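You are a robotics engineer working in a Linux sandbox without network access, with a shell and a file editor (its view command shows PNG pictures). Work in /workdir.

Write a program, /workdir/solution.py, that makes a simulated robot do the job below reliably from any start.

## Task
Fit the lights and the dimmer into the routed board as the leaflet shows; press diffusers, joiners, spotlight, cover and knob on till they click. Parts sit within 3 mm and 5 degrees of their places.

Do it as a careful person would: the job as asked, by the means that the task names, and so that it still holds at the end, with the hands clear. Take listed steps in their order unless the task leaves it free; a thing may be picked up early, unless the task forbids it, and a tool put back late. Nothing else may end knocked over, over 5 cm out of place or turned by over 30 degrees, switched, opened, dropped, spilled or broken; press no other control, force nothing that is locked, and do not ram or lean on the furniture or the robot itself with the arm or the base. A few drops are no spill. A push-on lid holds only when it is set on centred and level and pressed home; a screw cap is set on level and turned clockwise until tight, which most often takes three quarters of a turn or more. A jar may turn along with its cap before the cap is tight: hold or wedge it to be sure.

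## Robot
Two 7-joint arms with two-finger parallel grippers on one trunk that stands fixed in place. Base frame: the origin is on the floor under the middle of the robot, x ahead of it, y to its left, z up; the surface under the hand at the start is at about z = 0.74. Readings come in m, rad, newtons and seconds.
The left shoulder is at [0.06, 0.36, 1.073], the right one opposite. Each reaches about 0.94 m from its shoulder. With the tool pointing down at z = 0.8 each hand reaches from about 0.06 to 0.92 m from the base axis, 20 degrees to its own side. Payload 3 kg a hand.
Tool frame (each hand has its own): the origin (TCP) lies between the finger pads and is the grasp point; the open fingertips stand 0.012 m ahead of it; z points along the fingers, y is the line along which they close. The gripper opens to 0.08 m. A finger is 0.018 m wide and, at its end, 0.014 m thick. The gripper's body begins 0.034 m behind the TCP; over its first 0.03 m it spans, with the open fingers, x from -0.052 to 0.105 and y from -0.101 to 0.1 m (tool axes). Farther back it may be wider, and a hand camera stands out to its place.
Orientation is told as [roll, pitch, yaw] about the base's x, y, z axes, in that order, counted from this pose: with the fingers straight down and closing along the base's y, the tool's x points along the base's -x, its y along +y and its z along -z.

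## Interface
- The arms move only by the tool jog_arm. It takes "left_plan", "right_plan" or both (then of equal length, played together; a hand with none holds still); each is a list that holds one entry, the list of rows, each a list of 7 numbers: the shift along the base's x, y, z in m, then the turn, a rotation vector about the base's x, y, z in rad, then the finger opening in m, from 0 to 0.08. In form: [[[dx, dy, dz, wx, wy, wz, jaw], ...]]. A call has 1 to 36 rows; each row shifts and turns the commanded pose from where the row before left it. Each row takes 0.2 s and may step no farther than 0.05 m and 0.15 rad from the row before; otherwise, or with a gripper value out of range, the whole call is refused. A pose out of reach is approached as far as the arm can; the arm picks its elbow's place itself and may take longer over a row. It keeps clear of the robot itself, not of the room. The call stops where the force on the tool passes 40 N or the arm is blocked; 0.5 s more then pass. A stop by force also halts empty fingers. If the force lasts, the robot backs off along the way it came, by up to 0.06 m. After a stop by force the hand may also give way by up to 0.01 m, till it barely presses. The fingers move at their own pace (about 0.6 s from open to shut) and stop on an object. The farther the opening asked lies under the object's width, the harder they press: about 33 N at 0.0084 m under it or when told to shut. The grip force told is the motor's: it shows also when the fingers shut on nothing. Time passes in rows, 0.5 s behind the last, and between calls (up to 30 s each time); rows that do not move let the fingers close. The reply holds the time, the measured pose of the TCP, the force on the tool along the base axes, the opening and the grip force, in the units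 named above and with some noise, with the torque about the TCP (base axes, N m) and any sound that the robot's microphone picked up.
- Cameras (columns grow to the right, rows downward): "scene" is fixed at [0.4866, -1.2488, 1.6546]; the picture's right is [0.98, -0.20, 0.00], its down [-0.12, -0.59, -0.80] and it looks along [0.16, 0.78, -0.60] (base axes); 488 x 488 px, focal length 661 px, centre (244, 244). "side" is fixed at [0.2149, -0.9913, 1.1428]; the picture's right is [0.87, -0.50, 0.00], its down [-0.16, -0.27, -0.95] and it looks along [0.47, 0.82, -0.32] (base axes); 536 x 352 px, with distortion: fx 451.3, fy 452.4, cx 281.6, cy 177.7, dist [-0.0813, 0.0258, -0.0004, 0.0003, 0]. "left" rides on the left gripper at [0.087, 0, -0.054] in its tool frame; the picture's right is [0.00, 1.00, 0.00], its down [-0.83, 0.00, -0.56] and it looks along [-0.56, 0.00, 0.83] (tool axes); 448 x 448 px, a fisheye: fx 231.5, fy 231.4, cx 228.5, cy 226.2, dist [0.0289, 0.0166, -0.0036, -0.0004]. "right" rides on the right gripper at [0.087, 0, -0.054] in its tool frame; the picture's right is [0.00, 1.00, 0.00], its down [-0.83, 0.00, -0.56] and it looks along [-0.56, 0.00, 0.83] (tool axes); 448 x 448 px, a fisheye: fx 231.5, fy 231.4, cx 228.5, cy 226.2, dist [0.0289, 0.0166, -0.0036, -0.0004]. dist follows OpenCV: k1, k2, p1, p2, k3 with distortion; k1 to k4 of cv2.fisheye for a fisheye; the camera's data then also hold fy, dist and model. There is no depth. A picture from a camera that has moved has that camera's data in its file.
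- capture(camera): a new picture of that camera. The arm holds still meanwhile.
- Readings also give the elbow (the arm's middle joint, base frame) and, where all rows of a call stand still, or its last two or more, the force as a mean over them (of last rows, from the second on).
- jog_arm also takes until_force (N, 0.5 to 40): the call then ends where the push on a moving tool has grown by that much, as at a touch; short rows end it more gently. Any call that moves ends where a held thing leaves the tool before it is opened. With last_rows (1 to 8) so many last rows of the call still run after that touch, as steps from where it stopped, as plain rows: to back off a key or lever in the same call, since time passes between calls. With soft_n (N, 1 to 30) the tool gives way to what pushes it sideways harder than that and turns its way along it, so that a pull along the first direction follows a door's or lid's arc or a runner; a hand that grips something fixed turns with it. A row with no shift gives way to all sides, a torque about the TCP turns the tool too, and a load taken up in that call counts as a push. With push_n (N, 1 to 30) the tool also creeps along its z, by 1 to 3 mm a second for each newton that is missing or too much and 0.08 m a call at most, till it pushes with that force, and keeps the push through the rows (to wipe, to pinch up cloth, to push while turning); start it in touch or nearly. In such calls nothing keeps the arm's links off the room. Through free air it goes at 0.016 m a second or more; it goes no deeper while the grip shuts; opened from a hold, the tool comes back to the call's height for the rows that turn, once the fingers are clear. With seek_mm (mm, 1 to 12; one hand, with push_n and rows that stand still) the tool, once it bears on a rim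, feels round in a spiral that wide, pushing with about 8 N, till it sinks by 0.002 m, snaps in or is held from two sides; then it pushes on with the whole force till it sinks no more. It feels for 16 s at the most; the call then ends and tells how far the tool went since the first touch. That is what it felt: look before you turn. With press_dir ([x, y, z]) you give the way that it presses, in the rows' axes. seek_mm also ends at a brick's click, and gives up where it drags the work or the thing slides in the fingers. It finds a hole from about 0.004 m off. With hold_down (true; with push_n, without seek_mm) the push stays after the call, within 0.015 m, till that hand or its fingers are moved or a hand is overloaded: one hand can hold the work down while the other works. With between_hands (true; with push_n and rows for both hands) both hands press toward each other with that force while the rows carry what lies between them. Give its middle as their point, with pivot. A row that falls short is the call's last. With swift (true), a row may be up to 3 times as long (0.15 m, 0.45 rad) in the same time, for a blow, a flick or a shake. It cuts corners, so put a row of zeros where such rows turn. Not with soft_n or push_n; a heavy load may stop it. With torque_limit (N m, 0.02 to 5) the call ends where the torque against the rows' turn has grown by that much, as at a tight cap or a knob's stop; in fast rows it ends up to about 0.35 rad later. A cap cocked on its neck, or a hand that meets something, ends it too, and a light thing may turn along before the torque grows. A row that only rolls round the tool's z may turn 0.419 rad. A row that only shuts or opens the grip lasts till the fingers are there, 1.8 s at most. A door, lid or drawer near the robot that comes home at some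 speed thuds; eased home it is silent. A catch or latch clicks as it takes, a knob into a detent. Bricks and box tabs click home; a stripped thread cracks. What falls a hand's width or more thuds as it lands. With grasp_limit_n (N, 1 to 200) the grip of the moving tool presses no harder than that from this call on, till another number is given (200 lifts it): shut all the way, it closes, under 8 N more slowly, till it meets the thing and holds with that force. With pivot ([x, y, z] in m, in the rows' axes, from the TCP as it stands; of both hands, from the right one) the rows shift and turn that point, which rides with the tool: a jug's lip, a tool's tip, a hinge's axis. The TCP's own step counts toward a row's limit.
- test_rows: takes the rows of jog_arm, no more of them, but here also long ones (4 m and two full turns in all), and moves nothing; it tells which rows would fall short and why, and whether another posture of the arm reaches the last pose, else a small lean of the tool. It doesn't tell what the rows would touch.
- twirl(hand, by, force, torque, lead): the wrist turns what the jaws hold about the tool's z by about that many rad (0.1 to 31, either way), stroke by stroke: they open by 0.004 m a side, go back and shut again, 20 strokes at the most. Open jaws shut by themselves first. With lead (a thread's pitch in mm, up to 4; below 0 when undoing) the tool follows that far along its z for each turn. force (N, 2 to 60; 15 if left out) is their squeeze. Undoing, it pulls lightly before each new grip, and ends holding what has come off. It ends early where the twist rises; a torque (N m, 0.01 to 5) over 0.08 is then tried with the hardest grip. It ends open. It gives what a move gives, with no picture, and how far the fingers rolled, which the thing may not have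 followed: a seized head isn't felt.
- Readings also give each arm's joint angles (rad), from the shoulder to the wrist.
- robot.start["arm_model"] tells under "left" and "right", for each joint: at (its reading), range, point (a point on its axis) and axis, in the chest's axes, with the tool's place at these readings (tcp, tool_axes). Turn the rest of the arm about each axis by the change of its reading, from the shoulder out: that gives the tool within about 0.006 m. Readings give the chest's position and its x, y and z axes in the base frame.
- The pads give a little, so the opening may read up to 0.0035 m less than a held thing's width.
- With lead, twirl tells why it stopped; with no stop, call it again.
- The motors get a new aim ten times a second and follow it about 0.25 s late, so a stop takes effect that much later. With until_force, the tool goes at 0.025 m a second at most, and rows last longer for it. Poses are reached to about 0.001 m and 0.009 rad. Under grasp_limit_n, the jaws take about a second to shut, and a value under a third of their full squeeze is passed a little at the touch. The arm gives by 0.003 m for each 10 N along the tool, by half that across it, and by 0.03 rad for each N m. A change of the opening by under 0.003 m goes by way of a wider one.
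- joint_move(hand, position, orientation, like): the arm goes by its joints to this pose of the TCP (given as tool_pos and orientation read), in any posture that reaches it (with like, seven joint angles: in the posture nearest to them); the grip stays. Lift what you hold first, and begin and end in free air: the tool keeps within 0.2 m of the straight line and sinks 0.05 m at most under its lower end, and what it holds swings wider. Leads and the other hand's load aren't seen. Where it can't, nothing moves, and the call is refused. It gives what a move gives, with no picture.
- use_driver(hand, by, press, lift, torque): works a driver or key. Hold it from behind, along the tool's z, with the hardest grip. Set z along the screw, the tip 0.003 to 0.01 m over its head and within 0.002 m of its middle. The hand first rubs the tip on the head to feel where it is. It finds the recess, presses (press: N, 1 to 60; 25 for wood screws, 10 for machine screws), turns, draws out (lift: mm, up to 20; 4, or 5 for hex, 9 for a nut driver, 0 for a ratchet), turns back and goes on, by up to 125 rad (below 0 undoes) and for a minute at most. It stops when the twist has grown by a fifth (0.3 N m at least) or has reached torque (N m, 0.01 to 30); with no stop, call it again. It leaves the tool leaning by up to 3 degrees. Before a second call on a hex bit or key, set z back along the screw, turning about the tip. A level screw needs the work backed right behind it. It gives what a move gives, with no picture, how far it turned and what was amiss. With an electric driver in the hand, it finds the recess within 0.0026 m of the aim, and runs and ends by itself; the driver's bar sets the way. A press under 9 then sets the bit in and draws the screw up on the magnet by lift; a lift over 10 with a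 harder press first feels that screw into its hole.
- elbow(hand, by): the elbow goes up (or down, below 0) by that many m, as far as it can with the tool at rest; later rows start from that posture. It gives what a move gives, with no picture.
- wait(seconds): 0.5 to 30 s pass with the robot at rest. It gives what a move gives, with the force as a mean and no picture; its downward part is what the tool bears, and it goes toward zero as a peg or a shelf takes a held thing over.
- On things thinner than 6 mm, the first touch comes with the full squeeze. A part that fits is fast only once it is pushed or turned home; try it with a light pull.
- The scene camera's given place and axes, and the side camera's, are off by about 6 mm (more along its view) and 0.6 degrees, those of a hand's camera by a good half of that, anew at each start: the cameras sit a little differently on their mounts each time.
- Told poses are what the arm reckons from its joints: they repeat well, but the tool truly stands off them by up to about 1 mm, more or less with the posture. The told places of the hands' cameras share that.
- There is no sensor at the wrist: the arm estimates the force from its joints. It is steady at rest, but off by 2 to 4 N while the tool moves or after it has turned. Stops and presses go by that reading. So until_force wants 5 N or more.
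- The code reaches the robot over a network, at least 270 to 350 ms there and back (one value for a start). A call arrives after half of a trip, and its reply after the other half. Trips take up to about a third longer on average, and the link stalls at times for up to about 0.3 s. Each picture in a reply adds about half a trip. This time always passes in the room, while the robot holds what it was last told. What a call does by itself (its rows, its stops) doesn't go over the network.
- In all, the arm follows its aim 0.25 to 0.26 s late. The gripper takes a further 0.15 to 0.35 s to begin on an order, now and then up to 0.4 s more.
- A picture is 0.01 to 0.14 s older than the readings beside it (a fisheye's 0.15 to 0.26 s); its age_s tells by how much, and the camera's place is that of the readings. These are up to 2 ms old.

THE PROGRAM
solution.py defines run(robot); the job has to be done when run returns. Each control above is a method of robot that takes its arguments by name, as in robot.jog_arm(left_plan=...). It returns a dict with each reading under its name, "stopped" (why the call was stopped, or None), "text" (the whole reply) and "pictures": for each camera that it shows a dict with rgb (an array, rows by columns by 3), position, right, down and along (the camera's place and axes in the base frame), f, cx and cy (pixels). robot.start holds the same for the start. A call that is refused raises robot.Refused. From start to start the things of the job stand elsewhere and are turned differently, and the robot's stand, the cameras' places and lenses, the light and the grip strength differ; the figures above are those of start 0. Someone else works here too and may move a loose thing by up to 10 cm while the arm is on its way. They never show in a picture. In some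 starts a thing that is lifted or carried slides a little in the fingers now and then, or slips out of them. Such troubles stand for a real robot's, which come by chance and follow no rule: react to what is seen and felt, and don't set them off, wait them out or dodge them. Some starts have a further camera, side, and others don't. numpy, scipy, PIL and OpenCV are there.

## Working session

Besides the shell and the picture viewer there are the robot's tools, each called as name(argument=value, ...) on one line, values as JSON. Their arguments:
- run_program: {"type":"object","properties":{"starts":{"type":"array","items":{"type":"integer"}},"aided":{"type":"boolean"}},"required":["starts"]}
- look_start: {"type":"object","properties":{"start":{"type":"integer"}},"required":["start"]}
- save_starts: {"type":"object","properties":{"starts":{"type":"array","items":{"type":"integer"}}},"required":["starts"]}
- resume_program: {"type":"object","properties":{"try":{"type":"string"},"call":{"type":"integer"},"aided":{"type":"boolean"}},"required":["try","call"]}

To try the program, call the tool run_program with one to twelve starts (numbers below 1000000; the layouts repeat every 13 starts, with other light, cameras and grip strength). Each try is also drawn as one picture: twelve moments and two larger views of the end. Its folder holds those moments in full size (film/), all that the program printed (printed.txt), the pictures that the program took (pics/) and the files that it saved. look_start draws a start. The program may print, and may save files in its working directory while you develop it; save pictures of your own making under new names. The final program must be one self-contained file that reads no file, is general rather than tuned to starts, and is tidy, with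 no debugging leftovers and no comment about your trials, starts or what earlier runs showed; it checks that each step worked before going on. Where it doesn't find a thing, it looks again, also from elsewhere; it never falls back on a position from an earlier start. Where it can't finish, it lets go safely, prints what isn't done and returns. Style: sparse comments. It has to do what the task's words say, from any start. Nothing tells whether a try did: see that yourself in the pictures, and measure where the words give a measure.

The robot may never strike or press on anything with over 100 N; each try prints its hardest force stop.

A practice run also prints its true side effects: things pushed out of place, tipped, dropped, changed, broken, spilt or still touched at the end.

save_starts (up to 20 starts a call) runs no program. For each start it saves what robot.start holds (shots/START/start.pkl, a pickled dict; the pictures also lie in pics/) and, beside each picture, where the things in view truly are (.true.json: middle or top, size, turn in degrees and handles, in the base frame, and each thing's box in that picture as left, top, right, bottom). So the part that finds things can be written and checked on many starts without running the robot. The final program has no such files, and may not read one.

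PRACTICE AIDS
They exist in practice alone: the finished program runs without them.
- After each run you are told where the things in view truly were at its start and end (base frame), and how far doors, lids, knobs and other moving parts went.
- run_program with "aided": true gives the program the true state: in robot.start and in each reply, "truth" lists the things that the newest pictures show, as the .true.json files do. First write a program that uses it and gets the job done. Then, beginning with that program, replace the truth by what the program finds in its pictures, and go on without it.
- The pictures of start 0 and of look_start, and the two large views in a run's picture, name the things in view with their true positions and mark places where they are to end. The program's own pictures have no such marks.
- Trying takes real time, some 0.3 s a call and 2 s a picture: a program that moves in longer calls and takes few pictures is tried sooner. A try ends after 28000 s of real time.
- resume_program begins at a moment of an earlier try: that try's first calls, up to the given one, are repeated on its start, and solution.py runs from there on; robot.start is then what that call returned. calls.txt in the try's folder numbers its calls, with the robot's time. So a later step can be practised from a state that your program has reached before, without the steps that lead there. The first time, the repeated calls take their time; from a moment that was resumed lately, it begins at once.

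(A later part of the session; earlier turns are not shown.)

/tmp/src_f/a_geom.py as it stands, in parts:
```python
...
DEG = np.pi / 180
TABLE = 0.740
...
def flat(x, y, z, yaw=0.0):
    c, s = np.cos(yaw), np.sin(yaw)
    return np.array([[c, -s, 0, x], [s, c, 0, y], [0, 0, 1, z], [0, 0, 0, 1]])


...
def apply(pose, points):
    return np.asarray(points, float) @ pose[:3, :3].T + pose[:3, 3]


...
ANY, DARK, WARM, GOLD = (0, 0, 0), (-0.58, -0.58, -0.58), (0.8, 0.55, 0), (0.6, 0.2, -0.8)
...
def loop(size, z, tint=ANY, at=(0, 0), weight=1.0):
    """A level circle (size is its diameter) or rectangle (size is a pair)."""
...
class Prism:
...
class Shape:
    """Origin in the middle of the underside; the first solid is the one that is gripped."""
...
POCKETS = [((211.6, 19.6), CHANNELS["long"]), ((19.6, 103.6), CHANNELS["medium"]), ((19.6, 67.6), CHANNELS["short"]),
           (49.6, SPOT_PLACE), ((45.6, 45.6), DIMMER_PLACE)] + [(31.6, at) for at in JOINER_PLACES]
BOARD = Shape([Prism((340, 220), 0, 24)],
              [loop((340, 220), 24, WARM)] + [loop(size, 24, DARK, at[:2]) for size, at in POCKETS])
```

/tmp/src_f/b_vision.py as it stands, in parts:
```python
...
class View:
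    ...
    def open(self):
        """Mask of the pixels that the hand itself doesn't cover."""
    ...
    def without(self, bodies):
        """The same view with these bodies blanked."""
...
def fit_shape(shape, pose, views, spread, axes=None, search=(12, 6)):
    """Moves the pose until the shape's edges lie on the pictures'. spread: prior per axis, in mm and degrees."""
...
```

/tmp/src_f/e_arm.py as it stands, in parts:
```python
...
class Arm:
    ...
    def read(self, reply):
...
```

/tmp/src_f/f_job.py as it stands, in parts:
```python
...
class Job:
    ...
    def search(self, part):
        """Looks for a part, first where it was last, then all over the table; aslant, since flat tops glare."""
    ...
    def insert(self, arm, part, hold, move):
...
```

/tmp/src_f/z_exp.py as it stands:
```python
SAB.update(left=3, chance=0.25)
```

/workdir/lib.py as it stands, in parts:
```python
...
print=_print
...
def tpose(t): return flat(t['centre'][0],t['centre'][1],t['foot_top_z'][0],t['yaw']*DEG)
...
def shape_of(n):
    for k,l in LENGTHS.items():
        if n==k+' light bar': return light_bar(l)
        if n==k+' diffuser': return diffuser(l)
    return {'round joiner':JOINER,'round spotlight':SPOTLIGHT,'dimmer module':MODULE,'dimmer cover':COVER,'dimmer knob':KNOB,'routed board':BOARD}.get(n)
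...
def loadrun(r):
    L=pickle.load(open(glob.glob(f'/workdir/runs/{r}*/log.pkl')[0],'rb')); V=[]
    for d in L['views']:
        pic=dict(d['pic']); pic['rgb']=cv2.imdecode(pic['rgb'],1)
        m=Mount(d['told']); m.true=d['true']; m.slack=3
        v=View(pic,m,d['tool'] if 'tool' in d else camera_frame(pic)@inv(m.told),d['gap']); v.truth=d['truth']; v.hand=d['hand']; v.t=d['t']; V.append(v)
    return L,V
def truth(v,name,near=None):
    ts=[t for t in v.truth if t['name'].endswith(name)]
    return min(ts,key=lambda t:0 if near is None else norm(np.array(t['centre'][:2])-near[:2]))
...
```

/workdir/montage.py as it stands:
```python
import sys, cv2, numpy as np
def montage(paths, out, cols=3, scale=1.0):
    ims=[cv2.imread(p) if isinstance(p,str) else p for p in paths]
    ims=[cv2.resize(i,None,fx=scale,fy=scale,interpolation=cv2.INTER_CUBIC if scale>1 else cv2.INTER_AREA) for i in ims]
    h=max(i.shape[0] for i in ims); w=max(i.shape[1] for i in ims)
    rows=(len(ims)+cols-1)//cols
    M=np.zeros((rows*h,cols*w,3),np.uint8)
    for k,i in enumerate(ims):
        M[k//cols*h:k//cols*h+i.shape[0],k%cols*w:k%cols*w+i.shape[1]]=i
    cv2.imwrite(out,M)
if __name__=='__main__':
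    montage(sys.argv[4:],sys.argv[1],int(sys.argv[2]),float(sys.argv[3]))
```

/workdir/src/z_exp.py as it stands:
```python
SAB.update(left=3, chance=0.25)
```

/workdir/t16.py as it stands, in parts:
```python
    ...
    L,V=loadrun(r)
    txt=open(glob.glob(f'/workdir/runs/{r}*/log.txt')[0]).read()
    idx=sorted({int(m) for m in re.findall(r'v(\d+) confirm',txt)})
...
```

```bash
cd /workdir && sed -n 1,330p src/d_plan.py
```

```text
# ---------------------------------------------------------------- the arm and hand among the things

def box_points(x, y, z, pitch):
    """Points on the two faces of a box (mm, tool frame) that face down when the hand leans."""
    x, y, z = (np.linspace(low, high, int((high - low) / pitch) + 2) for low, high in (x, y, z))
    return np.r_[corners(x, y, z[-1:]), corners(x[:1], y, z)] * MM


BODY_BOXES = np.array([((-19, 19), (-102, 102), (-45, -34)), ((-27, 27), (-104, 104), (-100, -45)),
                       ((-53, -25), (-19, 19), (-93, -47)), ((25, 110), (-16, 16), (-90, -42)),
                       ((-48, 48), (-85, 85), (-130, -100))])
FINGER_BOXES = np.array([((-9, 9), (0, 13.5), (-7, 12)), ((-10, 10), (6, 19), (-22, -12)),
                         ((-11, 11), (6, 26), (-34, -22))])
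BODY = np.vstack([box_points(*box, 10) for box in BODY_BOXES])
FINGER = np.vstack([box_points(*box, pitch) for box, pitch in zip(FINGER_BOXES, (4, 7, 7))])
MAX_STRETCH, TWIST_MIDDLE, TWIST_SPAN = 0.712, -0.785, 2.74
LEANS = np.array([0, 10, 20, 30, 40]) * DEG
ROOMS = np.array([0, 2, 3.5, 5.5, 8]) * MM


def finger_points(gap):
    one = FINGER + [0, gap / 2, 0]
    return np.r_[one, one * [1, -1, 1]]


def hand_boxes(gap):
    fingers = FINGER_BOXES * MM + [[0], [gap / 2], [0]]
    boxes = np.r_[BODY_BOXES * MM, fingers, fingers * [[1], [-1], [1]]]
    return boxes.mean(2), np.ptp(boxes, axis=2) / 2


def hands_apart(gap, others, other_gap):
    """Clearance between a hand and another one, at each of the given poses in its frame (by separating axes)."""
    (middles, halves), (other_middles, other_halves) = hand_boxes(gap), hand_boxes(other_gap)
    theirs = others[:, :3, :3].swapaxes(1, 2)
    own = np.broadcast_to(np.eye(3), theirs.shape)
    crossed = np.cross(own[:, :, None], theirs[:, None]).reshape(-1, 9, 3)
    axes = unit(np.concatenate([own, theirs, crossed], 1)).swapaxes(1, 2)
    placed = other_middles @ theirs + others[:, None, :3, 3]
    apart = abs((placed @ axes)[:, None] - (middles @ axes)[:, :, None])
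    apart -= (halves @ abs(axes))[:, :, None] + (other_halves @ abs(theirs @ axes))[:, None]
    return apart.max(3).min((1, 2))


def tool_at(position, heading, lean):
    """Tool poses. heading: the side that the camera is on; lean: how far the fingers swing toward that side."""
    heading, lean = np.broadcast_arrays(heading, lean, np.asarray(position)[..., 0])[:2]
    c, s, up, out = np.cos(heading), np.sin(heading), np.cos(lean), np.sin(lean)
    tools = np.tile(np.eye(4), heading.shape + (1, 1))
    for column, axis in enumerate(([c * up, s * up, out], [s, -c, 0 * c], [c * out, s * out, -up])):
        tools[..., :3, column] = np.stack(axis, -1)
    tools[..., :3, 3] = position
    return tools


def heading_of(tool):
    return np.arctan2(tool[0, 1], -tool[1, 1])


def tip_drop(lean):
    """How far the lowest corner of a fingertip lies under the TCP."""
    return 0.012 * np.cos(lean) + 0.009 * abs(np.sin(lean))


def fingertips_on(point, heading, lean):
    """Tool poses whose fingertips bear on the point."""
    tools = tool_at(point, heading, lean)
    edge = np.multiply.outer(np.where(np.asarray(lean) > 0.03, -0.009, 0), [1, 0, 0]) + [0, 0, 0.012]
    tools[..., :3, 3] -= np.einsum("...ij,...j->...i", tools[..., :3, :3], edge)
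    return tools


class Reach:
    """What a tool pose asks of one arm; side is 1 for the left arm and -1 for the right."""

    def __init__(self, shoulder, side):
        self.shoulder, self.side = np.array(shoulder), side

    def posture(self, tools):
        """The distance from shoulder to wrist, and the angles of the last two joints."""
        x, y, z = np.einsum("...i,...ij->j...", tools[..., :3, 3] - self.shoulder, tools[..., :3, :3])
        along, across = z - 0.207, np.hypot(x, y) - 0.088
        stretch = np.hypot(along, across)
        forearm = np.arccos(np.clip((0.0476 + stretch ** 2) / (0.7856 * stretch), -1, 1)) + 0.211
        twist = wrap(self.side * np.arctan2(-y, -x) - TWIST_MIDDLE) + TWIST_MIDDLE
        return stretch, np.arctan2(across, along) - forearm, twist

    def strain(self, tools):
        """0 for easy poses, 1 at the limit of what is planned with, more beyond it."""
        stretch, bend, twist = self.posture(tools)
        return np.maximum.reduce([(stretch - MAX_STRETCH) / 0.04 + 1, (0.25 - bend) / 0.55,
                                  (abs(twist - TWIST_MIDDLE) - TWIST_SPAN) / 0.3 + 1, 0 * bend])


MAP = Grid((0.3, -0.9), (1.2, 0.8), MM)


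def paint(image, points, value):
    outline = cv2.convexHull(((points[:, 1::-1] - MAP.low[::-1]) / MAP.cell * 16).round().astype(np.int32))
    cv2.fillConvexPoly(image, outline, float(value), shift=4)


def sink(tools, points, height):
    """How far the tools would have to rise for the points to clear a height map."""
    world = points @ tools[..., :3, :3].swapaxes(-1, -2) + tools[..., None, :3, 3]
    return (height[MAP.index(world)] - world[..., 2]).max(-1)


class Terrain:
    """Height map of everything on the table; the hand's body keeps a wider berth than its fingers."""

    def __init__(self, height, table):
        self.height, self.table = height, table
        self.close = cv2.dilate(height, np.ones((3, 3), np.uint8))
        self.wide = cv2.dilate(height, np.ones((13, 13), np.uint8)) + 0.004

    def room(self, tools, width):
        """How far each finger can open from a part of that width; below 0 if the hand doesn't fit at all."""
        room, fits = np.full(len(tools), -1.0), np.flatnonzero(sink(tools, BODY, self.wide) < 0)
        for extra in ROOMS:
            fits = fits[sink(tools[fits], finger_points(width + 2 * extra), self.height) < -0.0005]
            room[fits] = extra
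        grazing = np.any([sink(tools, finger_points(width + extra), self.close) > 0 for extra in (0, 0.004)], 0)
        return np.where(grazing, np.minimum(room, ROOMS[1]), room)


class Grips:
    """All ways to hold a part at one pose: cost by arm, by hold (lean and offset) and by heading."""

    def __init__(self, part, pose, reaches, terrain=None, least_room=0.0):
        shape = part.shape
        lean, share = corners(LEANS, (0, -0.11, 0.11, -0.22, 0.22)).T[:, :, None]
        heading = yaw_of(pose) + np.arange(0, 2 * np.pi - 0.01, shape.period or 15 * DEG)
        offset = share * (shape.length if shape.slim else 0.021)
        position = np.stack(np.broadcast_arrays(offset * np.cos(heading), offset * np.sin(heading),
                                                part.tip + tip_drop(lean)), -1)
        self.pose, self.tools = pose, tool_at(pose[:3, 3] + position, heading, lean)
        strain = np.array([reach.strain(self.tools) for reach in reaches])
        self.twist = np.array([reach.posture(self.tools)[2] for reach in reaches])
        self.cost = np.where(strain > 1, np.inf, strain ** 2) + ((lean / DEG - 15) / 40) ** 2 + abs(share) * 2
        self.cost += RANDOM.random(strain.shape) * 0.3 * max(part.moves - 3, 0) if upright(pose) else np.inf
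        self.room = np.full(self.tools.shape[:2], ROOMS[-1])
        if terrain:
            useful = np.isfinite(self.cost).any(0)
            self.room[useful] = terrain.room(self.tools[useful], shape.width)
            self.cost += np.where(self.room < least_room, np.inf, (1 - self.room / ROOMS[-1]) ** 2 * 1.5)


@dataclass
class Move:
    """One arm takes a part from one tool pose to another: kind is fit, set down, stand up, drag, push or pull."""
    cost: float
    kind: str = ""
    part: object = None
    arm: int = 0
    start: object = None
    end: object = None
    width: float = 0.0
    end_gap: float = 0.0

    @property
    def possible(self):
        return np.isfinite(self.cost)

    @property
    def opening(self):
        return max(self.end_gap - 0.003, self.width + 0.003)


NO_MOVE = Move(np.inf)


def cheapest(moves):
    return min(moves, key=lambda move: move.cost, default=NO_MOVE)


def link(kind, part, first, second):
    """The best carry between two sets of grips."""
    cost = first.cost[..., None] + second.cost[..., None, :] + 0.2 * abs(first.twist[..., None] - second.twist[..., None, :])
    arm, hold, i, j = best = np.unravel_index(cost.argmin(), cost.shape)
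    return Move(cost[best] + 2, kind, part, arm, first.tools[hold, i], second.tools[hold, j],
                part.shape.width, part.shape.width + 2 * second.room[hold, j])


def closing_lines(shape, pose):
    """The directions along which the fingers can close on a part, however it lies."""
    x, y, z = pose[:3, :3].T
    if shape.round:
        level = unit(np.cross(UP, z) + 1e-6 * x)
        return [line for line in turn(np.outer(np.arange(12) * 15 * DEG, z)) @ level if abs(line[2]) < 0.25]
    lines = [line for line in ([y, z] if shape.slim else [y]) if abs(line[2]) < 0.45]
    if shape.slim and not lines:
        lines = [unit(np.cross(UP, x))]
    return lines + [x] * int(shape.length < 0.07 and abs(x[2]) < 0.45)


def grip_offsets(shape):
    return np.linspace(-1, 1, 5) * min(0.045, shape.length / 2 - 0.01) if shape.slim else np.zeros(1)


def free_grips(part, reaches, terrain, with_part):
    """The ways to pick up a part that needn't stand upright, as moves without an end."""
    shape, pose = part.shape, part.pose
    depths = [(-6, 0), (-3, 0.1)] + [(0, 0.8), (3, 2)] * int(not shape.round or abs(pose[2, 2]) > 0.7)
    for line, sign in itertools.product(closing_lines(shape, pose), (1, -1)):
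        heading, slope = np.arctan2(sign * line[0], -sign * line[1]), np.arcsin(sign * line[2])
        roll = turn(flat(0, 0, 0, heading)[:3, 0] * -np.clip(slope, -15 * DEG, 15 * DEG))
        width = np.ptp(apply(pose, shape.hull) @ line)
        offsets = grip_offsets(shape) if width < shape.length / 2 else [0]
        for lean, offset in corners(np.array([-20, -10, 0, 15, 30, 40]) * DEG, offsets):
            middle = apply(pose, shape.middle + [offset, 0, 0]) + UP * tip_drop(lean)
            tools = np.array([frame(middle + UP * z * MM, roll @ tool_at(middle, heading, lean)[:3, :3]) for z, _ in depths])
            room = np.where(sink(tools, BODY, with_part.wide) < 0, terrain.room(tools, width), -1)
            costs = [cost + (1 - r / ROOMS[-1]) ** 2 * 1.5 + (r < ROOMS[2]) * 3 if r >= ROOMS[1] else np.inf
                     for r, (_, cost) in zip(room, depths)]
            tool, cost = tools[np.argmin(costs)], min(costs) + 3 * abs(slope) + 10 * abs(offset) + 0.5 * abs(lean)
            cost += RANDOM.random() * 0.3 * max(part.moves - 3, 0)
            for arm, reach in enumerate(reaches):
                if np.isfinite(cost) and reach.strain(tool) <= 1:
                    yield Move(2 + cost + reach.strain(tool) ** 2, "stand up", part, arm, tool, width=width)


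def between_pads(shape, hold):
    """A pose in the tool frame, centred between the pads and turned flush with them."""
    line, middle = hold[1, :3], apply(hold, shape.middle)
    faces = np.r_[np.eye(3), -np.eye(3), [unit(line * [1, 1, 0]) * shape.round]]
    face = faces[np.argmax(faces @ line)]
    rotation = hold[:3, :3] @ turn(swing(face, line) * (face @ line > np.cos(20 * DEG)))
    return frame(middle * [1, 0, 1] - rotation @ shape.middle, rotation)


def aligned(shape, hold, tool, place):
    """The tool pose, turned as little as possible, that puts the held part at the place."""
    change = yaw_of(tool @ hold) - yaw_of(place)
    change -= wrap(change, shape.period) if shape.period else 0
    return place @ flat(0, 0, 0, change) @ inv(hold)


def stance(shape, tool, hold, gap):
    """The most upright pose in which the hand can put the held part on a table, if it would then stand up."""
    pose = tool @ hold
    axis = pose[:3, :3].T @ unit(swing(UP, pose[:3, 2]))
    for tilt in np.arange(0, 0.72 * shape.tipping, 3 * DEG):
        rest = shape.resting(turn(axis * tilt))
        hand = rest @ inv(hold)
        if (hand[2, 2] < -np.cos(42 * DEG) and apply(hand, BODY)[:, 2].min() > 0.0055
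                and apply(hand, finger_points(gap + 0.007))[:, 2].min() > 0.001):
            return rest
    return None


def best_take(part, hold, gap):
    """The cost and the pose, in the part's frame, of the other hand's best upright grip on a held part."""
    shape = part.shape
    heading, lean, offset = corners(np.arange(0, 2 * np.pi - 0.01, shape.period or 15 * DEG), LEANS, grip_offsets(shape)).T
    takes = tool_at(np.c_[offset, 0 * offset, max(part.tip, 0.006) + tip_drop(lean)], heading, lean)
    ways = [frame(UP * first) @ hold @ takes @ frame(-UP * second)
            for first, second in ((0, 0), (0.02, 0), (0.045, 0), (0, 0.02), (0, 0.045))]
    apart = np.min([hands_apart(gap + 0.008, way, shape.width + 0.008) for way in ways], 0)
    cost = np.where(apart < 0.004, np.inf, 3 * ramp(apart, 0.015, 0.004) + 0.5 * lean + 5 * abs(offset)) + ways[0][:, 2, 2] + 1
    return cost.min(), takes[cost.argmin()]


def waiting_pose(tool):
    """Where a hand stands, fingers down, before it turns toward the other one."""
    return frame(backed(tool, 0.16)[:3, 3], turn(swing(tool[:3, 2], -UP)) @ tool[:3, :3])


def meeting(reaches, between):
    """Poses of the left and the right tool for a hand-over; between: the right one in the left one's frame."""
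    def cost(tools):
        return sum(reach.strain(tool) ** 2 + 2 * reach.strain(waiting_pose(tool)) ** 2 + 3 * tool[2, 2] - tool[0, 2]
                   for reach, tool in zip(reaches, tools))

    facing = turn(swing(unit(UP - between[:3, 2] + 1e-4), [0, -1, 0]))
    lefts = [frame((0.66, 0, TABLE + 0.21), turn([0, roll, 0]) @ facing) for roll in np.arange(24) * 15 * DEG]
    return min(((left, left @ between) for left in lefts), key=cost)


def route(reach, start, twist, goal, terrain, gap, load=None):
    """Waypoints up, across and down; they swing toward the shoulder where reach or tall things ask for it."""
    def bearing(tool):
        return np.arctan2(*(tool[:3, 3] - reach.shoulder)[1::-1])

    expected = bearing(goal) - bearing(start) + reach.side * (reach.posture(goal)[2] - twist)
    spin = expected + wrap(heading_of(goal) - heading_of(start) - expected)
    tilt = rotvec(turn(-spin * UP) @ goal[:3, :3] @ start[:3, :3].T)
    shift = goal[:3, 3] - start[:3, 3]
    shares = np.linspace(0, 1, int(max(norm(shift) / 0.012, abs(spin) / 0.07, norm(tilt) / 0.04)) + 2)
    line = np.array([frame(start[:3, 3] + t * shift, turn(t * spin * UP) @ turn(t * tilt) @ start[:3, :3]) for t in shares])
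    pulls = np.arange(-4, 25) * 0.01
    tools = np.repeat(line[:, None], len(pulls), 1)
    tools[..., :2, 3] += unit(reach.shoulder[:2] - line[:, None, :2, 3]) * pulls[:, None]
    low = finger_points(gap)[::3] if load is None else np.r_[finger_points(gap)[::3], load]
    lowest = (tools[..., 2, :3] @ low.T).min(-1) + tools[..., 2, 3]
    rise = np.maximum.reduce([sink(tools, BODY, terrain.wide) + 0.003, sink(tools, low, terrain.wide) + 0.004,
                              TABLE + 0.043 - lowest])
    needed = tools[..., 2, 3] + rise
    tools[..., 2, 3] += rise.clip(0)
    strain = reach.strain(tools)
    cost = 0.3 * strain ** 2 + 30 * (strain - 0.9).clip(0) + 30 * (lowest + rise - TABLE - 0.06).clip(0) * (rise > 0) + abs(pulls)
    if load is not None:
        cost += 0.5 * ~terrain.table[MAP.index(tools[..., :3, 3] - [0.04, 0, 0])]
    jump = abs(pulls[:, None] - pulls) / 0.01
    jump = np.where(jump < 2.5, 0.03 * jump ** 2, np.inf)
    total, back = np.where(pulls == 0, 0, np.inf), []
    for row in cost[1:]:
        back.append((total + jump).argmin(1))
        total = (total + jump).min(1) + row
    picks = [4]
    for previous in back[::-1]:
        picks.insert(0, previous[picks[0]])
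    steps = np.arange(len(shares))
    path, needed = tools[steps, picks], needed[steps, picks]
    ridge = np.minimum(np.maximum.accumulate(needed), np.maximum.accumulate(needed[::-1])[::-1])
    path[:, 2, 3] = np.maximum(line[:, 2, 3], maximum_filter1d(ridge, 9))
    return [path[0], *path[:-1:2], path[-1], path[-1], goal]


# ---------------------------------------------------------------- the state of the table, and what to do next

SEARCHES = 3
RIMS = [(flat(0, -0.0815, 0), 0.057), (flat(0, 0.0949, 0, np.pi), 0.0302),
        (flat(0.1524, 0, 0, np.pi / 2), 0.0352), (flat(-0.1524, 0.012, 0, -np.pi / 2), 0.0352)]


class Scene:
    def __init__(self, reaches):
```

```bash
cd /workdir && sed -n 331,600p src/d_plan.py; cat src/z_dev.py lib.py show.py ed.py build.py
```

```text
        self.reaches, self.parts, self.board = reaches, make_parts(), None
        self.fixed = np.full(MAP.size, TABLE, np.float32)
        self.table = np.ones(MAP.size, bool)

    def add_leaflet(self, foot):
        back, side = ((MAP.points() - foot[:2, 3]) @ foot[:2, :2]).transpose(2, 0, 1)
        sheet = (abs(side) < 0.215) & (back > -0.004)
        self.fixed[sheet] = TABLE + np.minimum(0.004 + (back[sheet] + 0.004) * 2.2, 0.28)

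    def known(self, without=()):
        return [part for part in self.parts if part.pose is not None and part not in without]

    def bodies(self, without=()):
        return [apply(part.pose, solid.hull) for part in self.known(without) for solid in part.shape.solids]

    def at_seat(self, part):
        """Whether a loose part lies in or on its seat, so that a push may bring it home."""
        off = inv(self.board @ part.seat) @ part.pose
        askew = abs(wrap(yaw_of(off), part.shape.period)) if part.shape.period else 0
        return norm(off[:2, 3]) < 0.0025 and off[2, 3] < part.depth + 0.002 and tilt_of(off) < 8 * DEG and askew < 3 * DEG

    def rides(self, part):
        return part.seated or rest_height(self.board, part.centre) > TABLE

    def move_board(self, board):
        for part in self.known():
            if self.rides(part):
                part.pose = board @ inv(self.board) @ part.pose
        self.board = board

    def terrain(self, without=(), added=()):
        height = self.fixed.copy()
        if self.board is not None:
            paint(height, apply(self.board, BOARD.hull), TABLE + BOARD.height)
            for pocket in POCKETS:
                paint(height, apply(self.board, pocket_outline(*pocket)), TABLE + 0.014)
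        unsure = [grown(np.array([[*part.last[:2, 3], rest_height(self.board, part.last[:3, 3]) + 0.04]]), 0.09)
                  for part in self.parts
                  if part.pose is None and part.last is not None and part.searches < SEARCHES and part not in without]
        for points in sorted([*self.bodies(without), *added, *unsure], key=lambda points: points[:, 2].max()):
            paint(height, points, points[:, 2].max())
        return Terrain(np.maximum(height, self.fixed * (self.fixed > TABLE + 0.001)), self.table)

    def buried(self, points):
        """Whether some of the points lie inside the table or the board."""
        return sink(np.eye(4), points, self.terrain(self.parts).height * (self.fixed < TABLE + 0.001)) > 0.001

    def grips(self, part, pose, terrain):
        return Grips(part, pose, self.reaches, terrain, ROOMS[2])

    def seat_grips(self, part, terrain, board=None):
        seat = (self.board if board is None else board) @ part.seat
        return Grips(part, shifted(seat, UP * part.let_go), self.reaches, terrain, ROOMS[1])

    def elbow_room(self, terrain, keep_out=()):
        """Distance to the nearest step, edge or thing, wherever a part could be set down."""
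        height = terrain.height
        even = cv2.morphologyEx(height, cv2.MORPH_GRADIENT, np.ones((3, 3), np.uint8)) < 1e-4
        free = even & ((abs(height - TABLE) < 1e-4) & self.table | (abs(height - TABLE - BOARD.height) < 1e-4))
        free = free.astype(np.uint8)
        for points in keep_out:
            paint(free, points, 0)
        return cv2.distanceTransform(free, cv2.DIST_L2, 3) * MAP.cell

    def spots(self, shape, near, terrain, keep_out=()):
        """Free places for a part, as (cost, pose): the best of each patch of the table."""
        space = self.elbow_room(terrain, keep_out)
        outline = np.r_[loop(shape.body.size, 0)[:, :3], [[0, 0, 0]]]
        centres = corners(np.arange(0.57, 0.86, 0.008), self.board[1, 3] + np.arange(-0.45, 0.46, 0.008), (0,))
        patches = {}
        for yaw in yaw_of(self.board) + (np.arange(0, shape.period - 0.01, 30 * DEG) if shape.period else np.zeros(1)):
            clearance = space[MAP.index(centres[:, None] + apply(flat(0, 0, 0, yaw), outline))].min(1)
            for centre, clear in zip(centres[clearance > 0.009], clearance[clearance > 0.009]):
                height = rest_height(self.board, centre)
                cost = 2 * ramp(clear, 0.035, 0.009) ** 2 + 0.8 * (height > TABLE) + norm(centre[:2] - near[:2])
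                key = (*(centre[:2] // 0.05), yaw)
                if cost < patches.get(key, (np.inf,))[0]:
                    patches[key] = cost, flat(*centre[:2], height, yaw)
        return list(patches.values())

    def set_down(self, part, terrain, here, onward, keep_out=()):
        """The best move to a free place; onward prices the rest of the way from the grips there."""
        def by_way_of(cost, pose, terrain):
            there = self.grips(part, pose, terrain)
            move = link("set down", part, here, there)
            move.cost += cost + onward(there)
            return move

        if not np.isfinite(here.cost).any():
            return NO_MOVE
        spots = self.spots(part.shape, part.centre, terrain, keep_out)
        hopes = sorted((by_way_of(*spot, None).cost, k, spot) for k, spot in enumerate(spots))
        best = NO_MOVE
        for hope, _, spot in hopes[:60]:
            if hope < best.cost:
                best = cheapest([best, by_way_of(*spot, terrain)])
        return best

    def resting_place(self, part, reach, rest, hold, gap, near):
        """Where to put down a held part that is to rest that way: its pose there, and how far the fingers may open."""
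        terrain, shape = self.terrain([part]), part.shape
        seats = [grown(apply(self.board @ other.seat, other.shape.hull), 0.015) for other in self.parts]
        turns = [flat(0, 0, 0, yaw) @ rest for yaw in np.arange(0, 2 * np.pi - 0.01, shape.period or 30 * DEG)]
        spots = self.spots(shape, near, terrain, seats)
        costs, poses = zip(*((cost, spot @ turned) for cost, spot in spots for turned in turns))
        tools = np.array(poses) @ inv(hold)
        strain = reach.strain(tools)
        cost = np.array(costs) + 2 * strain ** 2 + 20 * (strain > 1) + 10 * (0.64 - tools[:, 0, 3]).clip(0)
        best = np.argsort(cost)[:400]
        room = terrain.room(tools[best], gap)
        pick = np.argmin(cost[best] + (1 - room / ROOMS[-1]) ** 2 * 3 + 10 * (room < 0))
        return poses[best[pick]], gap + 2 * max(room[pick] - 0.001, 0.002)

    def stand_up(self, part, terrain, without=()):
        """The best grip from which one hand, or the two together, can put the part down upright."""
        best = NO_MOVE
        for move in sorted(free_grips(part, self.reaches, terrain, self.terrain(without)), key=lambda move: move.cost):
            hold = inv(move.start) @ part.pose
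            rest = stance(part.shape, move.start, hold, move.width) if move.cost < best.cost else None
            if rest is not None:
                move.cost += 2 * tilt_of(rest) / part.shape.tipping
            elif move.cost + 3 < best.cost:
                move.cost += 3 + best_take(part, hold, move.width)[0]
            else:
                continue
            best = cheapest([best, move])
        return best

    def drag(self, part, terrain, onward):
        """Pulls a part that can't be gripped to where it can, with both fingertips or one of them on its top."""
        shape, best = part.shape, NO_MOVE
        top = np.r_[part.centre[:2], apply(part.pose, shape.body.hull)[:, 2].max() + 0.002 * shape.slim]
        outline = grown(apply(part.pose, shape.skin), 0.003)
        blocked = terrain.height > part.hull[:, 2].min() + 0.002
        for (arm, reach), aside in itertools.product(enumerate(self.reaches), np.array([0, 22, -22, 34, -34, 46, -46]) * MM):
            bearing, gap = np.arctan2(*(part.centre - reach.shoulder)[1::-1]), max(2 * abs(aside) - 0.014, 0)
            depths = [-0.3] if shape is MODULE else [-0.25, 0, 0.25]
            heading, lean, depth = corners(bearing + np.arange(-45, 46, 7.5) * DEG, LEANS[2:], depths).T
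            tools = fingertips_on(top, heading, lean)
            tools[:, :3, 3] += tools[:, :3, 1] * aside + np.cross(UP, tools[:, :3, 1]) * depth[:, None] * shape.width
            for direction in bearing + np.arange(75, 290, 15) * DEG:
                strain, across = np.zeros(len(tools)), abs(np.sin(direction - yaw_of(part.pose))) * shape.slim
                for length in np.arange(0, 0.2, 0.015):
                    shift = length * np.array([np.cos(direction), np.sin(direction), 0])
                    moved, pose = tools + frame(shift) - np.eye(4), shifted(part.pose, shift)
                    strain = np.maximum(strain, reach.strain(moved))
                    free = np.flatnonzero(strain < 1.1)
                    strain[free] += 9 * (sink(moved[free], np.r_[BODY, finger_points(gap)[::2]], terrain.wide) > 0)
                    if strain.min() > 1.1 or length and (blocked[MAP.index(outline + shift)].any()
                                                         or not self.table[MAP.index(pose[:3, 3])]):
                        break
                    costs = np.where(strain > 1.1, np.inf, 3 + (aside != 0) + strain - 2 * depth + across + 5 * length)
                    cost, k = costs.min(), costs.argmin()
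                    if length and cost + onward(pose, None) < best.cost:
                        cost += onward(pose, terrain)
                        best = cheapest([best, Move(cost, "drag", part, arm, tools[k], moved[k], shape.width, gap)])
        return best

    def reachable(self, part, seat):
        """Prices the rest of the way for a part dragged to some pose, as if it then stood upright."""
        def onward(pose, terrain):
            standing = levelled(frame(apply(pose, part.shape.middle), pose[:3, :3]), rest_height(self.board, pose[:3, 3]))
            grips = self.grips(part, standing, terrain)
            return min(link("fit", part, grips, seat).cost, 7 + 2 * grips.cost.min())

        return onward

    def push(self, part, seat):
        arm, *best = np.unravel_index(seat.cost.argmin(), seat.cost.shape)
        return Move(seat.cost.min(), "push", part, arm, seat.tools[tuple(best)])

    def toward_seat(self, part, without=()):
        """The first move on the best way to the part's seat."""
        terrain = self.terrain([part, *without])
        here, seat = self.grips(part, part.pose, terrain), self.seat_grips(part, terrain)
        if not np.isfinite(seat.cost).any():
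            return NO_MOVE
        if self.at_seat(part) and not part.pushed:
            return self.push(part, seat)
        best = link("fit", part, here, seat)
        if best.cost > 5.5:
            best = cheapest([best, self.set_down(part, terrain, here, lambda grips: link("fit", part, grips, seat).cost)])
        if not best.possible:
            best = self.stand_up(part, terrain, without)
        return best if best.possible else self.drag(part, terrain, self.reachable(part, seat))

    def out_of_the_way(self, part, keep_out, board=None):
        terrain = self.terrain([part])
        here, seat = self.grips(part, part.pose, terrain), self.seat_grips(part, None, board)
        best = self.set_down(part, terrain, here, lambda grips: min(link("fit", part, grips, seat).cost, 7 + grips.cost.min()),
                             keep_out)
        if not best.possible:
            best = self.stand_up(part, terrain)
        return best if best.possible else self.drag(part, terrain, self.reachable(part, seat))

    def next_move(self, part):
        """A move for the part itself or, failing that, for a loose part that is in its way."""
        twins = [other for other in self.known() if other.shape is part.shape and not other.seated]
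        moves = {}
        for twin in twins:
            part.pose, twin.pose = twin.pose, part.pose
            moves[twin] = self.toward_seat(part)
            part.pose, twin.pose = twin.pose, part.pose
        twin = min(twins, key=lambda other: moves[other].cost)
        part.pose, twin.pose, move = twin.pose, part.pose, moves[twin]
        if move.possible:
            return move
        sites = [part.hull, apply(self.board @ part.seat, part.shape.hull)]
        loose = sorted((other for other in self.known([part]) if not other.seated),
                       key=lambda other: min(distance(other.hull, site) for site in sites))
        for blockers in [[other] for other in loose[:4]] + [loose[:count] for count in (2, 3, 4)]:
            freed = self.toward_seat(part, blockers)
            if freed.possible:
                way = np.r_[part.hull, part.hull + ((freed.end - freed.start)[:3, 3] if freed.kind == "drag" else 0)]
                keep_out = [grown(way, 0.02), grown(sites[1], 0.02)] + [other.hull for other in blockers]
                move = cheapest(self.out_of_the_way(other, keep_out) for other in blockers)
                if move.possible:
                    break
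        return move

    def work_place(self):
        """Where to pull the board so that all its places are within easy reach."""
        board, costs = self.board, {}
        edge = MAP.low[0] + MAP.cell * self.table[:, MAP.index(board[:3, 3])[1]].argmax()
        margin = apply(board, BOARD.hull)[:, 0].min() - edge
        for pull in [0.0, *np.arange(0.025, min(margin + 0.068, 0.135), 0.015)]:
            goal = shifted(board, [-pull, 0, 0])
            costs[pull] = 10 * pull + 2 * (pull > 0) + 40 * max(0, pull - margin - 0.015) + 2.5 * len(self.in_the_way(goal))
            self.board, done = goal, []
            for part in self.parts:
                cost = self.seat_grips(part, self.terrain(self.parts, done)).cost.min((1, 2))
                nearer = int(part.shape.period != np.pi if part.pose is None else part.pose[1, 3] < 0)
                costs[pull] += min(2 * cost[nearer], 2 * cost.min() + 3, 50)
                done += [apply(goal @ part.seat, solid.hull) for solid in part.shape.solids]
            self.board = board
        return shifted(board, [-min(costs, key=costs.get), 0, 0])

    def board_off(self, goal):
        return norm(goal[:2, 3] - self.board[:2, 3])

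    def in_the_way(self, goal):
        swept = np.r_[apply(self.board, BOARD.hull), apply(goal, BOARD.hull)]
        return [part for part in self.known()
                if self.board_off(goal) and not self.rides(part) and distance(part.hull, swept) < 0.005]

    def toward(self, goal):
        """The next move that gets the board to the goal: clear its way, then pinch it between near edge and pocket."""
        if self.in_the_way(goal):
            return cheapest(self.out_of_the_way(part, [apply(goal, BOARD.hull)], goal) for part in self.in_the_way(goal))
        place, width = min(RIMS, key=lambda rim: (self.board @ rim[0])[0, 3])
        terrain, moves = self.terrain(), []
        for heading, lean in corners(yaw_of(place) + np.array([0, np.pi]), LEANS):
            grip = tool_at(place[:3, 3] + UP * (0.0165 + tip_drop(lean)), heading, lean)
            start, end = self.board @ grip, goal @ grip
            if max(sink(start, finger_points(width + 0.006), terrain.height), sink(start, BODY, terrain.wide)) < 0:
                moves += [Move(reach.strain(start) ** 2 + reach.strain(end) ** 2 + (lean - 0.25) ** 2, "pull", None, arm,
                               start, end, width) for arm, reach in enumerate(self.reaches) if reach.strain(start) <= 1]
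        return cheapest(moves)


import pickle, sys, traceback
np.set_printoptions(suppress=True, precision=2, linewidth=200)
LOG = dict(views=[], hand=[], t=0, truth=None, lost=[])
OUT = []
_print = print
def print(*a, end="\n"): OUT.append(" ".join(map(str, a)) + end)
def P(*a): print("%6.1f" % LOG["t"], *a)
def log_reply(arm, reply):
    LOG["t"] = reply["time"]
    extra = [l[:160] for l in reply["text"].split("\n") if l and not l.startswith(("left", "right", "time", "chest", "stops so far"))]
    if reply["stopped"] or extra: P("   [%s] %s %s" % (arm.name, (reply["stopped"] or "")[:90], extra), arm.tool[:3, 3].round(3).tolist(), "F", arm.force)
def log_view(arm, view, reply):
    pic = dict(reply["pictures"][arm.name]); pic["rgb"] = cv2.imencode(".png", np.asarray(pic["rgb"], np.uint8))[1]
    LOG["truth"] = reply.get("truth")
    view.index = len(LOG["views"])
    LOG["views"].append(dict(pic=pic, tool=arm.tool, hand=arm.name, gap=arm.gap, told=arm.mount.told, true=arm.mount.true, truth=LOG["truth"], t=LOG["t"]))
def vs_truth(name, pose, shape=None):
    ts = [t for t in LOG["truth"] or [] if t["name"].endswith(name)]
    if not ts: return ""
    c = pose[:3, 3] if shape is None else apply(pose, shape.hull).mean(0) * 0 + apply(pose, UP * shape.hull[:, 2].max() / 2)
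    t = min(ts, key=lambda t: norm(c[:2] - t["centre"][:2]))
    return "truth d %s tilt %s/%.0f" % (((c - t["centre"]) * 1e3).round(1), t["tilt"], tilt_of(pose) / DEG)
def log_fit(tag, part, fit, q):
    name = part.name if part else "board"
    if tag == "confirm" and q > 0.6 and part.moves == 0: return
    P("  v%d %s %s q %.2f seen %.2f at %s yaw %.1f" % (len(LOG["views"]) - 1, tag, name, q, fit.seen, fit.pose[:3, 3].round(4).tolist(), yaw_of(fit.pose) / DEG), vs_truth(name, fit.pose, part.shape if part else BOARD))
def rel(a, b, axes):
    R = axes[:3, :3]
    return np.r_[(b[:3, 3] - a[:3, 3]) @ R * 1e3, rotvec(b[:3, :3] @ a[:3, :3].T) @ R / DEG].round(1)
def log_hand(part, view, hold, same, slid):
    axes = flat(0, 0, 0, heading_of(view.tool)); p = view.tool @ hold
    LOG["hand"].append((view.index, part.name, hold))
    P("  v%d hand same %.2f %s slid %.2f %s" % (view.index, same.support, rel(p, same.pose, axes), slid.support, rel(p, slid.pose, axes)), vs_truth(part.name, p, part.shape))
def log_step(tag, arm, aim, free):
    P("   ", tag, "off", rel(aim, arm.tool, flat(0, 0, 0, heading_of(aim))), "Fz %.1f" % (arm.force[2] - free), arm.force, "gap %.4f" % arm.gap)
def log_seat(part, fit, board):
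    P("  seat", part.name, "q %.2f" % fit.support, rel(board @ part.seat, fit.pose, board @ part.seat), vs_truth(part.name, fit.pose, part.shape))
def log_move(job, m):
    f = lambda t: "-" if t is None else "(%.3f %.3f h%.0f)" % (t[0, 3], t[1, 3], heading_of(t) / DEG); r = job.arms[m.arm].reach
    P("== %s %s %s c%.1f lean %.0f %s>%s strain %.2f %.2f" % (m.kind, m.part.name if m.part else "board", "LR"[m.arm], m.cost, np.arccos(-m.start[2, 2]) / DEG, f(m.start), f(m.end), r.strain(m.start), 0 if m.end is None else r.strain(m.end)))
def log_survey(job):
    print(); P("survey", [p.name for p in job.scene.parts if p.pose is None])
def log_lost(arm, part):
    P("LOST", part.name, "at", arm.tool[:3, 3].round(3).tolist(), "sabotage" if SAB.pop("done", 0) else "real")
    if LOG["truth"] is not None:
        arm.look(); P("   lies", [(t["centre"], t["tilt"]) for t in LOG["truth"] if t["name"].endswith(part.name)])
def log_lying(part, fit, place, views, levels):
    if len(views) == 1: return P("     blob", part.name, place[:2, 3].round(3).tolist(), "sup %.2f ev %.0f" % (fit.support, fit.evidence), fit.evidence > 0 and right_hue(part, fit.pose, views))
    LOG["lost"].append(dict(name=part.name, pose=fit.pose, place=place, views=[v.index for v in views], levels=levels, masks=[cv2.imencode(".png", v.open)[1] for v in views]))
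    P("  v%d lying %s sup %.2f ev %.0f at %s levels %s" % (views[0].index, part.name, fit.support, fit.evidence, apply(fit.pose, part.shape.middle).round(3).tolist(), np.array(levels, float).round(3).tolist()), vs_truth(part.name, fit.pose, part.shape))
def log_meeting(giver, taker, part, hold):
    P("meeting", giver.name, giver.joints, taker.joints)
    if SAB.get("pictures"):
        LOG["hand"].append((taker.look().index, part.name, inv(taker.tool) @ giver.tool @ hold))
SAB = {}
def sabotage(arm, rows, speed):
    if arm.held > 0 and speed > 0.1 and len(rows) > 6 and arm.tool[2, 2] < -0.7 and SAB.get("left", 0) > 0 and SAB["rng"].random() < SAB["chance"]:
        k = int(SAB["rng"].integers(2, min(len(rows), 33) - 2)); SAB["left"] -= 1; SAB["done"] = 1
        return rows[:k] + [r[:6] + [min(0.08, arm.held + 0.012)] for r in rows[k:k + 3]] + [[0.0] * 7] * 4
    return rows
def run(robot):
    job = Job(robot)
    try:
        if SAB: SAB["rng"] = np.random.default_rng(int(robot.start["left_tool_pos"][0] * 1e5 + robot.start["pictures"]["left"]["rgb"].sum()) + SAB.get("seed", 0))
        (EXPERIMENT or Job.work)(job); job.leave()
    except Exception:
        print(traceback.format_exc()); _print(traceback.format_exc()[-900:])
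    finally:
        LOG["scene"] = [(p.name, p.pose, p.seated) for p in job.scene.parts], job.scene.board
        pickle.dump(LOG, open("log.pkl", "wb")); open("log.txt", "w").write("".join(OUT))
        _print("".join(l for l in "".join(OUT).splitlines(True) if any(k in l for k in ("LOST", "lies", "fitted", "fell short")))[-700:])
EXPERIMENT = None
import glob,pickle,time,os
exec(''.join(open(f).read() for f in sorted(glob.glob(os.environ.get('SRC','/workdir/src')+'/*.py'))))
print=_print
np.set_printoptions(suppress=True,precision=2,linewidth=200)
from montage import montage
NOM=frame([0.087,0,-0.054],np.array([[0,1,0],[-0.8267,0,-0.5627],[-0.5627,0,0.8267]]).T); NOM[:3,:3]=turn(rotvec(NOM[:3,:3]))
def tpose(t): return flat(t['centre'][0],t['centre'][1],t['foot_top_z'][0],t['yaw']*DEG)
def alltruth(S):
    T={}
    for c in S:
        for t in c['truth'] or []: T.setdefault((t['name'],round(t['centre'][0],2),round(t['centre'][1],2)) if 'joiner' in t['name'] else t['name'],t)
    return list(T.values())
def shape_of(n):
    for k,l in LENGTHS.items():
        if n==k+' light bar': return light_bar(l)
        if n==k+' diffuser': return diffuser(l)
    return {'round joiner':JOINER,'round spotlight':SPOTLIGHT,'dimmer module':MODULE,'dimmer cover':COVER,'dimmer knob':KNOB,'routed board':BOARD}.get(n)
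def overlay(v,shape,pose,k=3,size=None,bodies=()):
    rows=shape.edges(apply(inv(pose),v.camera[:3,3]),pose[2,:3]); p=v.project(apply(pose,rows[:,:3])); m=v.without(bodies).open
    im=v.rgb[:,:,::-1].copy(); im[m==0]*=0.8
    im=cv2.resize(im.astype(np.uint8),None,fx=k,fy=k,interpolation=cv2.INTER_CUBIC)
    for q in p: cv2.circle(im,tuple(((q+.5)*k-.5).round().astype(int).tolist()),1,(0,0,255),-1)
    if size:
        c=((v.project(apply(pose,shape.middle))+.5)*k).clip(0,448*k)
        im=cv2.getRectSubPix(im,(size,size),(float(c[0]),float(c[1])))
    return im
def survey(s):
    S=pickle.load(open(glob.glob(f'/workdir/runs/00[89]_start{s}/shots.pkl')[0],'rb'))
    M={h:Mount(NOM) for h in('left','right')}
    V={h:[View(c,M[h],frame(c['tool'],c['R']),c['gap']) for c in S if c['hand']==h] for h in M}
    return S,M,V,alltruth(S)
def loadrun(r):
    L=pickle.load(open(glob.glob(f'/workdir/runs/{r}*/log.pkl')[0],'rb')); V=[]
    for d in L['views']:
        pic=dict(d['pic']); pic['rgb']=cv2.imdecode(pic['rgb'],1)
        m=Mount(d['told']); m.true=d['true']; m.slack=3
        v=View(pic,m,d['tool'] if 'tool' in d else camera_frame(pic)@inv(m.told),d['gap']); v.truth=d['truth']; v.hand=d['hand']; v.t=d['t']; V.append(v)
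    return L,V
def truth(v,name,near=None):
    ts=[t for t in v.truth if t['name'].endswith(name)]
    return min(ts,key=lambda t:0 if near is None else norm(np.array(t['centre'][:2])-near[:2]))
PARTS={p.name:p for p in make_parts()}
import sys,glob,re
for f in sorted(glob.glob(f'/workdir/runs/{sys.argv[1]}*/log.txt')):
    print('#####',f)
    for l in open(f):
        l=l.rstrip()
        q=re.search(r' q (\d\.\d+)',l)
        if any(k in l for k in ('==','LOST','lies','lying','fell','fitted','Error','stopped in','sink 0.0022','sink None','dragged','pushed','meeting','survey')) or q and float(q.group(1))<0.5 or (m:=re.search(r'same (\d\.\d+).*slid (\d\.\d+)',l)) and (float(m.group(2))>float(m.group(1))+.05 or float(m.group(2))<.5):
            l=re.sub(r"; the c.*\] \[",' [',l)
            if len(sys.argv)>2 and '== fit' in l: l=l[:40]
            print(l[:175])
def sub(f,a,b):
    f='/workdir/src/'+{'a':'a_geom','b':'b_vision','c':'c_find','d':'d_plan','e':'e_arm','f':'f_job','z':'z_dev'}[f]+'.py'
    s=open(f).read(); assert s.count(a)==1,(f,a,s.count(a)); open(f,'w').write(s.replace(a,b))
def between(f,a,b,new):
    f='/workdir/src/'+{'a':'a_geom','b':'b_vision','c':'c_find','d':'d_plan','e':'e_arm','f':'f_job','z':'z_dev'}[f]+'.py'
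    s=open(f).read(); assert s.count(a)==1,(f,a,s.count(a)); i=s.index(a); j=s.index(b,i+1) if b else len(s); open(f,'w').write(s[:i]+new+s[j:])
import glob,sys
final=len(sys.argv)>1
s=''.join(open(f).read() for f in sorted(glob.glob('/workdir/src/*.py')) if not(final and 'z_' in f))
if final: s=''.join(l for l in s.splitlines(True) if '# DEV' not in l)
compile(s,'solution.py','exec'); open('/workdir/solution.py','w').write(s); print(len(s.splitlines()),'lines')
```

```bash
cd /workdir && rm -f src/z_exp.py && ls runs | tail -30 && grep -n "board q" runs/033_start67/log.txt | awk '{print $7}' | sort -n | head -20 | tr '\n' ' '; sed -n 278,320p src/f_job.py; python - <<'E'
import sys; sys.path.insert(0,'/workdir')
from lib import *
L,V=loadrun('033_start67')
print(V[101].truth[:3])
E
```

```text
021_start50
021_start51
021_start52
021_start53
021_start54
021_start55
022_start56
022_start57
022_start58
022_start59
023_start60
023_start61
023_start62
023_start63
024_start60
025_start60
026_start60
027_start60
028_start60
029_start60
030_start60
031_start60
032_start60
032_start64
032_start65
032_start66
033_start60
033_start67
033_start68
033_start69
0.51 0.51 0.52 0.53 0.53 0.53 0.61 0.62 0.63 0.68 0.74 0.80 0.81 0.83 0.84 0.88 0.89 0.90 0.91 0.91         same = fit_shape(part.shape, pose, [view], (0.6, 0.15, 0.4, 0.1, 0.5, 0.15), axes, (3,))
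        slid = fit_shape(part.shape, pose, [view], (4, 0.3, 4, 0.1, 6, 0.2), axes, (20, 8, 4))
        log_hand(part, view, hold, same, slid)  # DEV
        fit = slid if slid.support - same.support + 0.15 * (slid.ends - same.ends) > 0.05 else same
        return inv(view.tool) @ fit.pose if fit.support > 0.42 else None

    def release(self, arm, gap):
        eased = arm.raised(0.0005)
        arm.follow([eased] if eased[2, 3] > arm.aim[2, 3] + 0.001 else [], speed=0.04)
        arm.follow([arm.aim, shifted(arm.aim, UP * 0.015), shifted(arm.aim, UP * HOVER)], gap, speed=0.08)

    def set_down(self, arm, part, hold, place, gap):
        """Carries the part to a free place and lowers it till it touches; True if it was seen to be upright."""
        if not self.travel(arm, shifted(place @ inv(hold), UP * 0.012), None, part, hold):
            place = levelled(arm.tool @ hold, rest_height(self.scene.board, arm.tool[:3, 3]))
        seen = self.in_hand(part, hold, arm.look())
        hold = hold if seen is None else seen
        tool = shifted(arm.tool, UP * (rest_height(self.scene.board, place[:3, 3]) + 0.0005
                                       - apply(arm.tool @ hold, part.shape.hull)[:, 2].min()))
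        arm.follow([shifted(tool, UP * 0.006), tool], speed=0.025, until_force=8)
        pose = arm.tool @ hold
        part.pose = levelled(pose, rest_height(self.scene.board, pose[:3, 3]))
        self.release(arm, gap)
        return seen is not None and tilt_of(pose) < 8 * DEG

    def stand_up(self, arm, part, hold):
        """Puts a held part down upright; the other hand takes it over where one hand can't turn it that far."""
        rest = stance(part.shape, arm.tool, hold, arm.held)
        if rest is None:
            arm, hold = self.hand_over(arm, part, hold)
            rest = stance(part.shape, arm.tool, hold, arm.held)
        if rest is None:
            rest = part.shape.resting((waiting_pose(arm.tool) @ hold)[:3, :3])
        place, gap = self.scene.resting_place(part, arm.reach, rest, hold, arm.held, arm.tool[:3, 3])
        self.set_down(arm, part, hold, place, gap)
        part.forget()

    def hand_over(self, giver, part, hold):
        """Gives the arm that holds the part afterwards, and its hold."""
        cost, take = best_take(part, hold, giver.held)
        if not np.isfinite(cost):
            return giver, hold
        taker, between = self.arms[giver.side > 0], hold @ take
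[{'name': 'routed board', 'centre': [0.671, -0.045, 0.752], 'size': [0.34, 0.22, 0.024], 'yaw': 2.0, 'tilt': 0, 'foot_top_z': [0.74, 0.764]}, {'name': 'long light bar', 'centre': [0.669, 0.025, 0.762], 'size': [0.21, 0.018, 0.016], 'yaw': 2.0, 'tilt': 0, 'foot_top_z': [0.754, 0.77]}, {'name': 'medium light bar', 'centre': [0.796, -0.042, 0.762], 'size': [0.102, 0.018, 0.016], 'yaw': -88.0, 'tilt': 0, 'foot_top_z': [0.754, 0.77]}]
```

```bash
cd /workdir && cat > t20.py <<'E'
import sys,re; sys.path.insert(0,'/workdir')
from lib import *
ALT=Shape([Prism((340,220),0,24)],[loop((340,220),24)]+[loop(size,24,DARK,at[:2]) for size,at in POCKETS])
res=[]
for r in sys.argv[1:]:
  for d in sorted(glob.glob(f'/workdir/runs/{r}*/log.txt')):
    name=d.split('/')[-2]; L,V=loadrun(name)
    lines=open(d).read().splitlines()
    for l in lines:
        m=re.search(r'v(\d+) board board q (\S+) seen (\S+) at \[(.*?)\] yaw (\S+)',l)
        if not m: continue
        k=int(m.group(1)); v=V[k]
        if not v.truth or v.tool[2,3]>0.84 or v.gap>0.06: continue
        tb=[t for t in v.truth if t['name']=='routed board']
        if not tb: continue
        T=tpose(tb[0])
        bodies=[]
        for t in v.truth:
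            s=shape_of(t['name'])
            if s is not None and s is not BOARD: bodies+=[apply(tpose(t),so.hull) for so in s.solids]
        w=v.without(bodies)
        P0=flat(*eval(m.group(4))[:2],TABLE,float(m.group(5))*DEG)
        if float(m.group(2))<0.6: P0=T
        out=[]
        for sh in (BOARD,ALT):
            f=fit_shape(sh,P0,[w],(1.5,1.5,0.6,.25,.25,.6),search=(6,))
            q=apply(inv(T),v.tool[:3,3])
            out+= [f.support,*((apply(f.pose,q)-apply(T,q))*1e3)]
        res.append(out)
        if min(out[0],out[4])<0.7 or norm(np.subtract(out[1:3],out[5:7]))>0.4: print(name,k,np.round(out,2))
res=np.array(res); print(len(res)); print(res.mean(0),res.std(0), res.min(0))
E
python t20.py 033 032 022 021_start5[0-2]
```

```text
033_start67 38 [ 0.68  0.88  0.76 -0.65  0.79  0.42  0.68 -0.1 ]
033_start67 89 [ 0.52 -1.66  0.02  0.24  0.77 -0.61  0.38  0.23]
033_start67 89 [ 0.52 -1.66  0.02  0.24  0.77 -0.61  0.38  0.23]
033_start67 101 [ 0.52 -2.99 -0.16  0.18  0.8  -0.77  0.19  0.21]
033_start67 101 [ 0.52 -2.99 -0.16  0.18  0.8  -0.77  0.19  0.21]
033_start67 113 [ 0.54 -1.7   0.15  0.36  0.81 -0.52  0.57  0.34]
033_start67 113 [ 0.54 -1.7   0.14  0.36  0.81 -0.52  0.57  0.34]
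185
[ 0.9  -0.12 -0.14 -0.04  0.92 -0.08 -0.12 -0.04] [0.08 0.79 0.63 0.3  0.03 0.69 0.64 0.3 ] [ 0.52 -2.99 -2.15 -0.76  0.77 -1.97 -2.16 -0.76]
```

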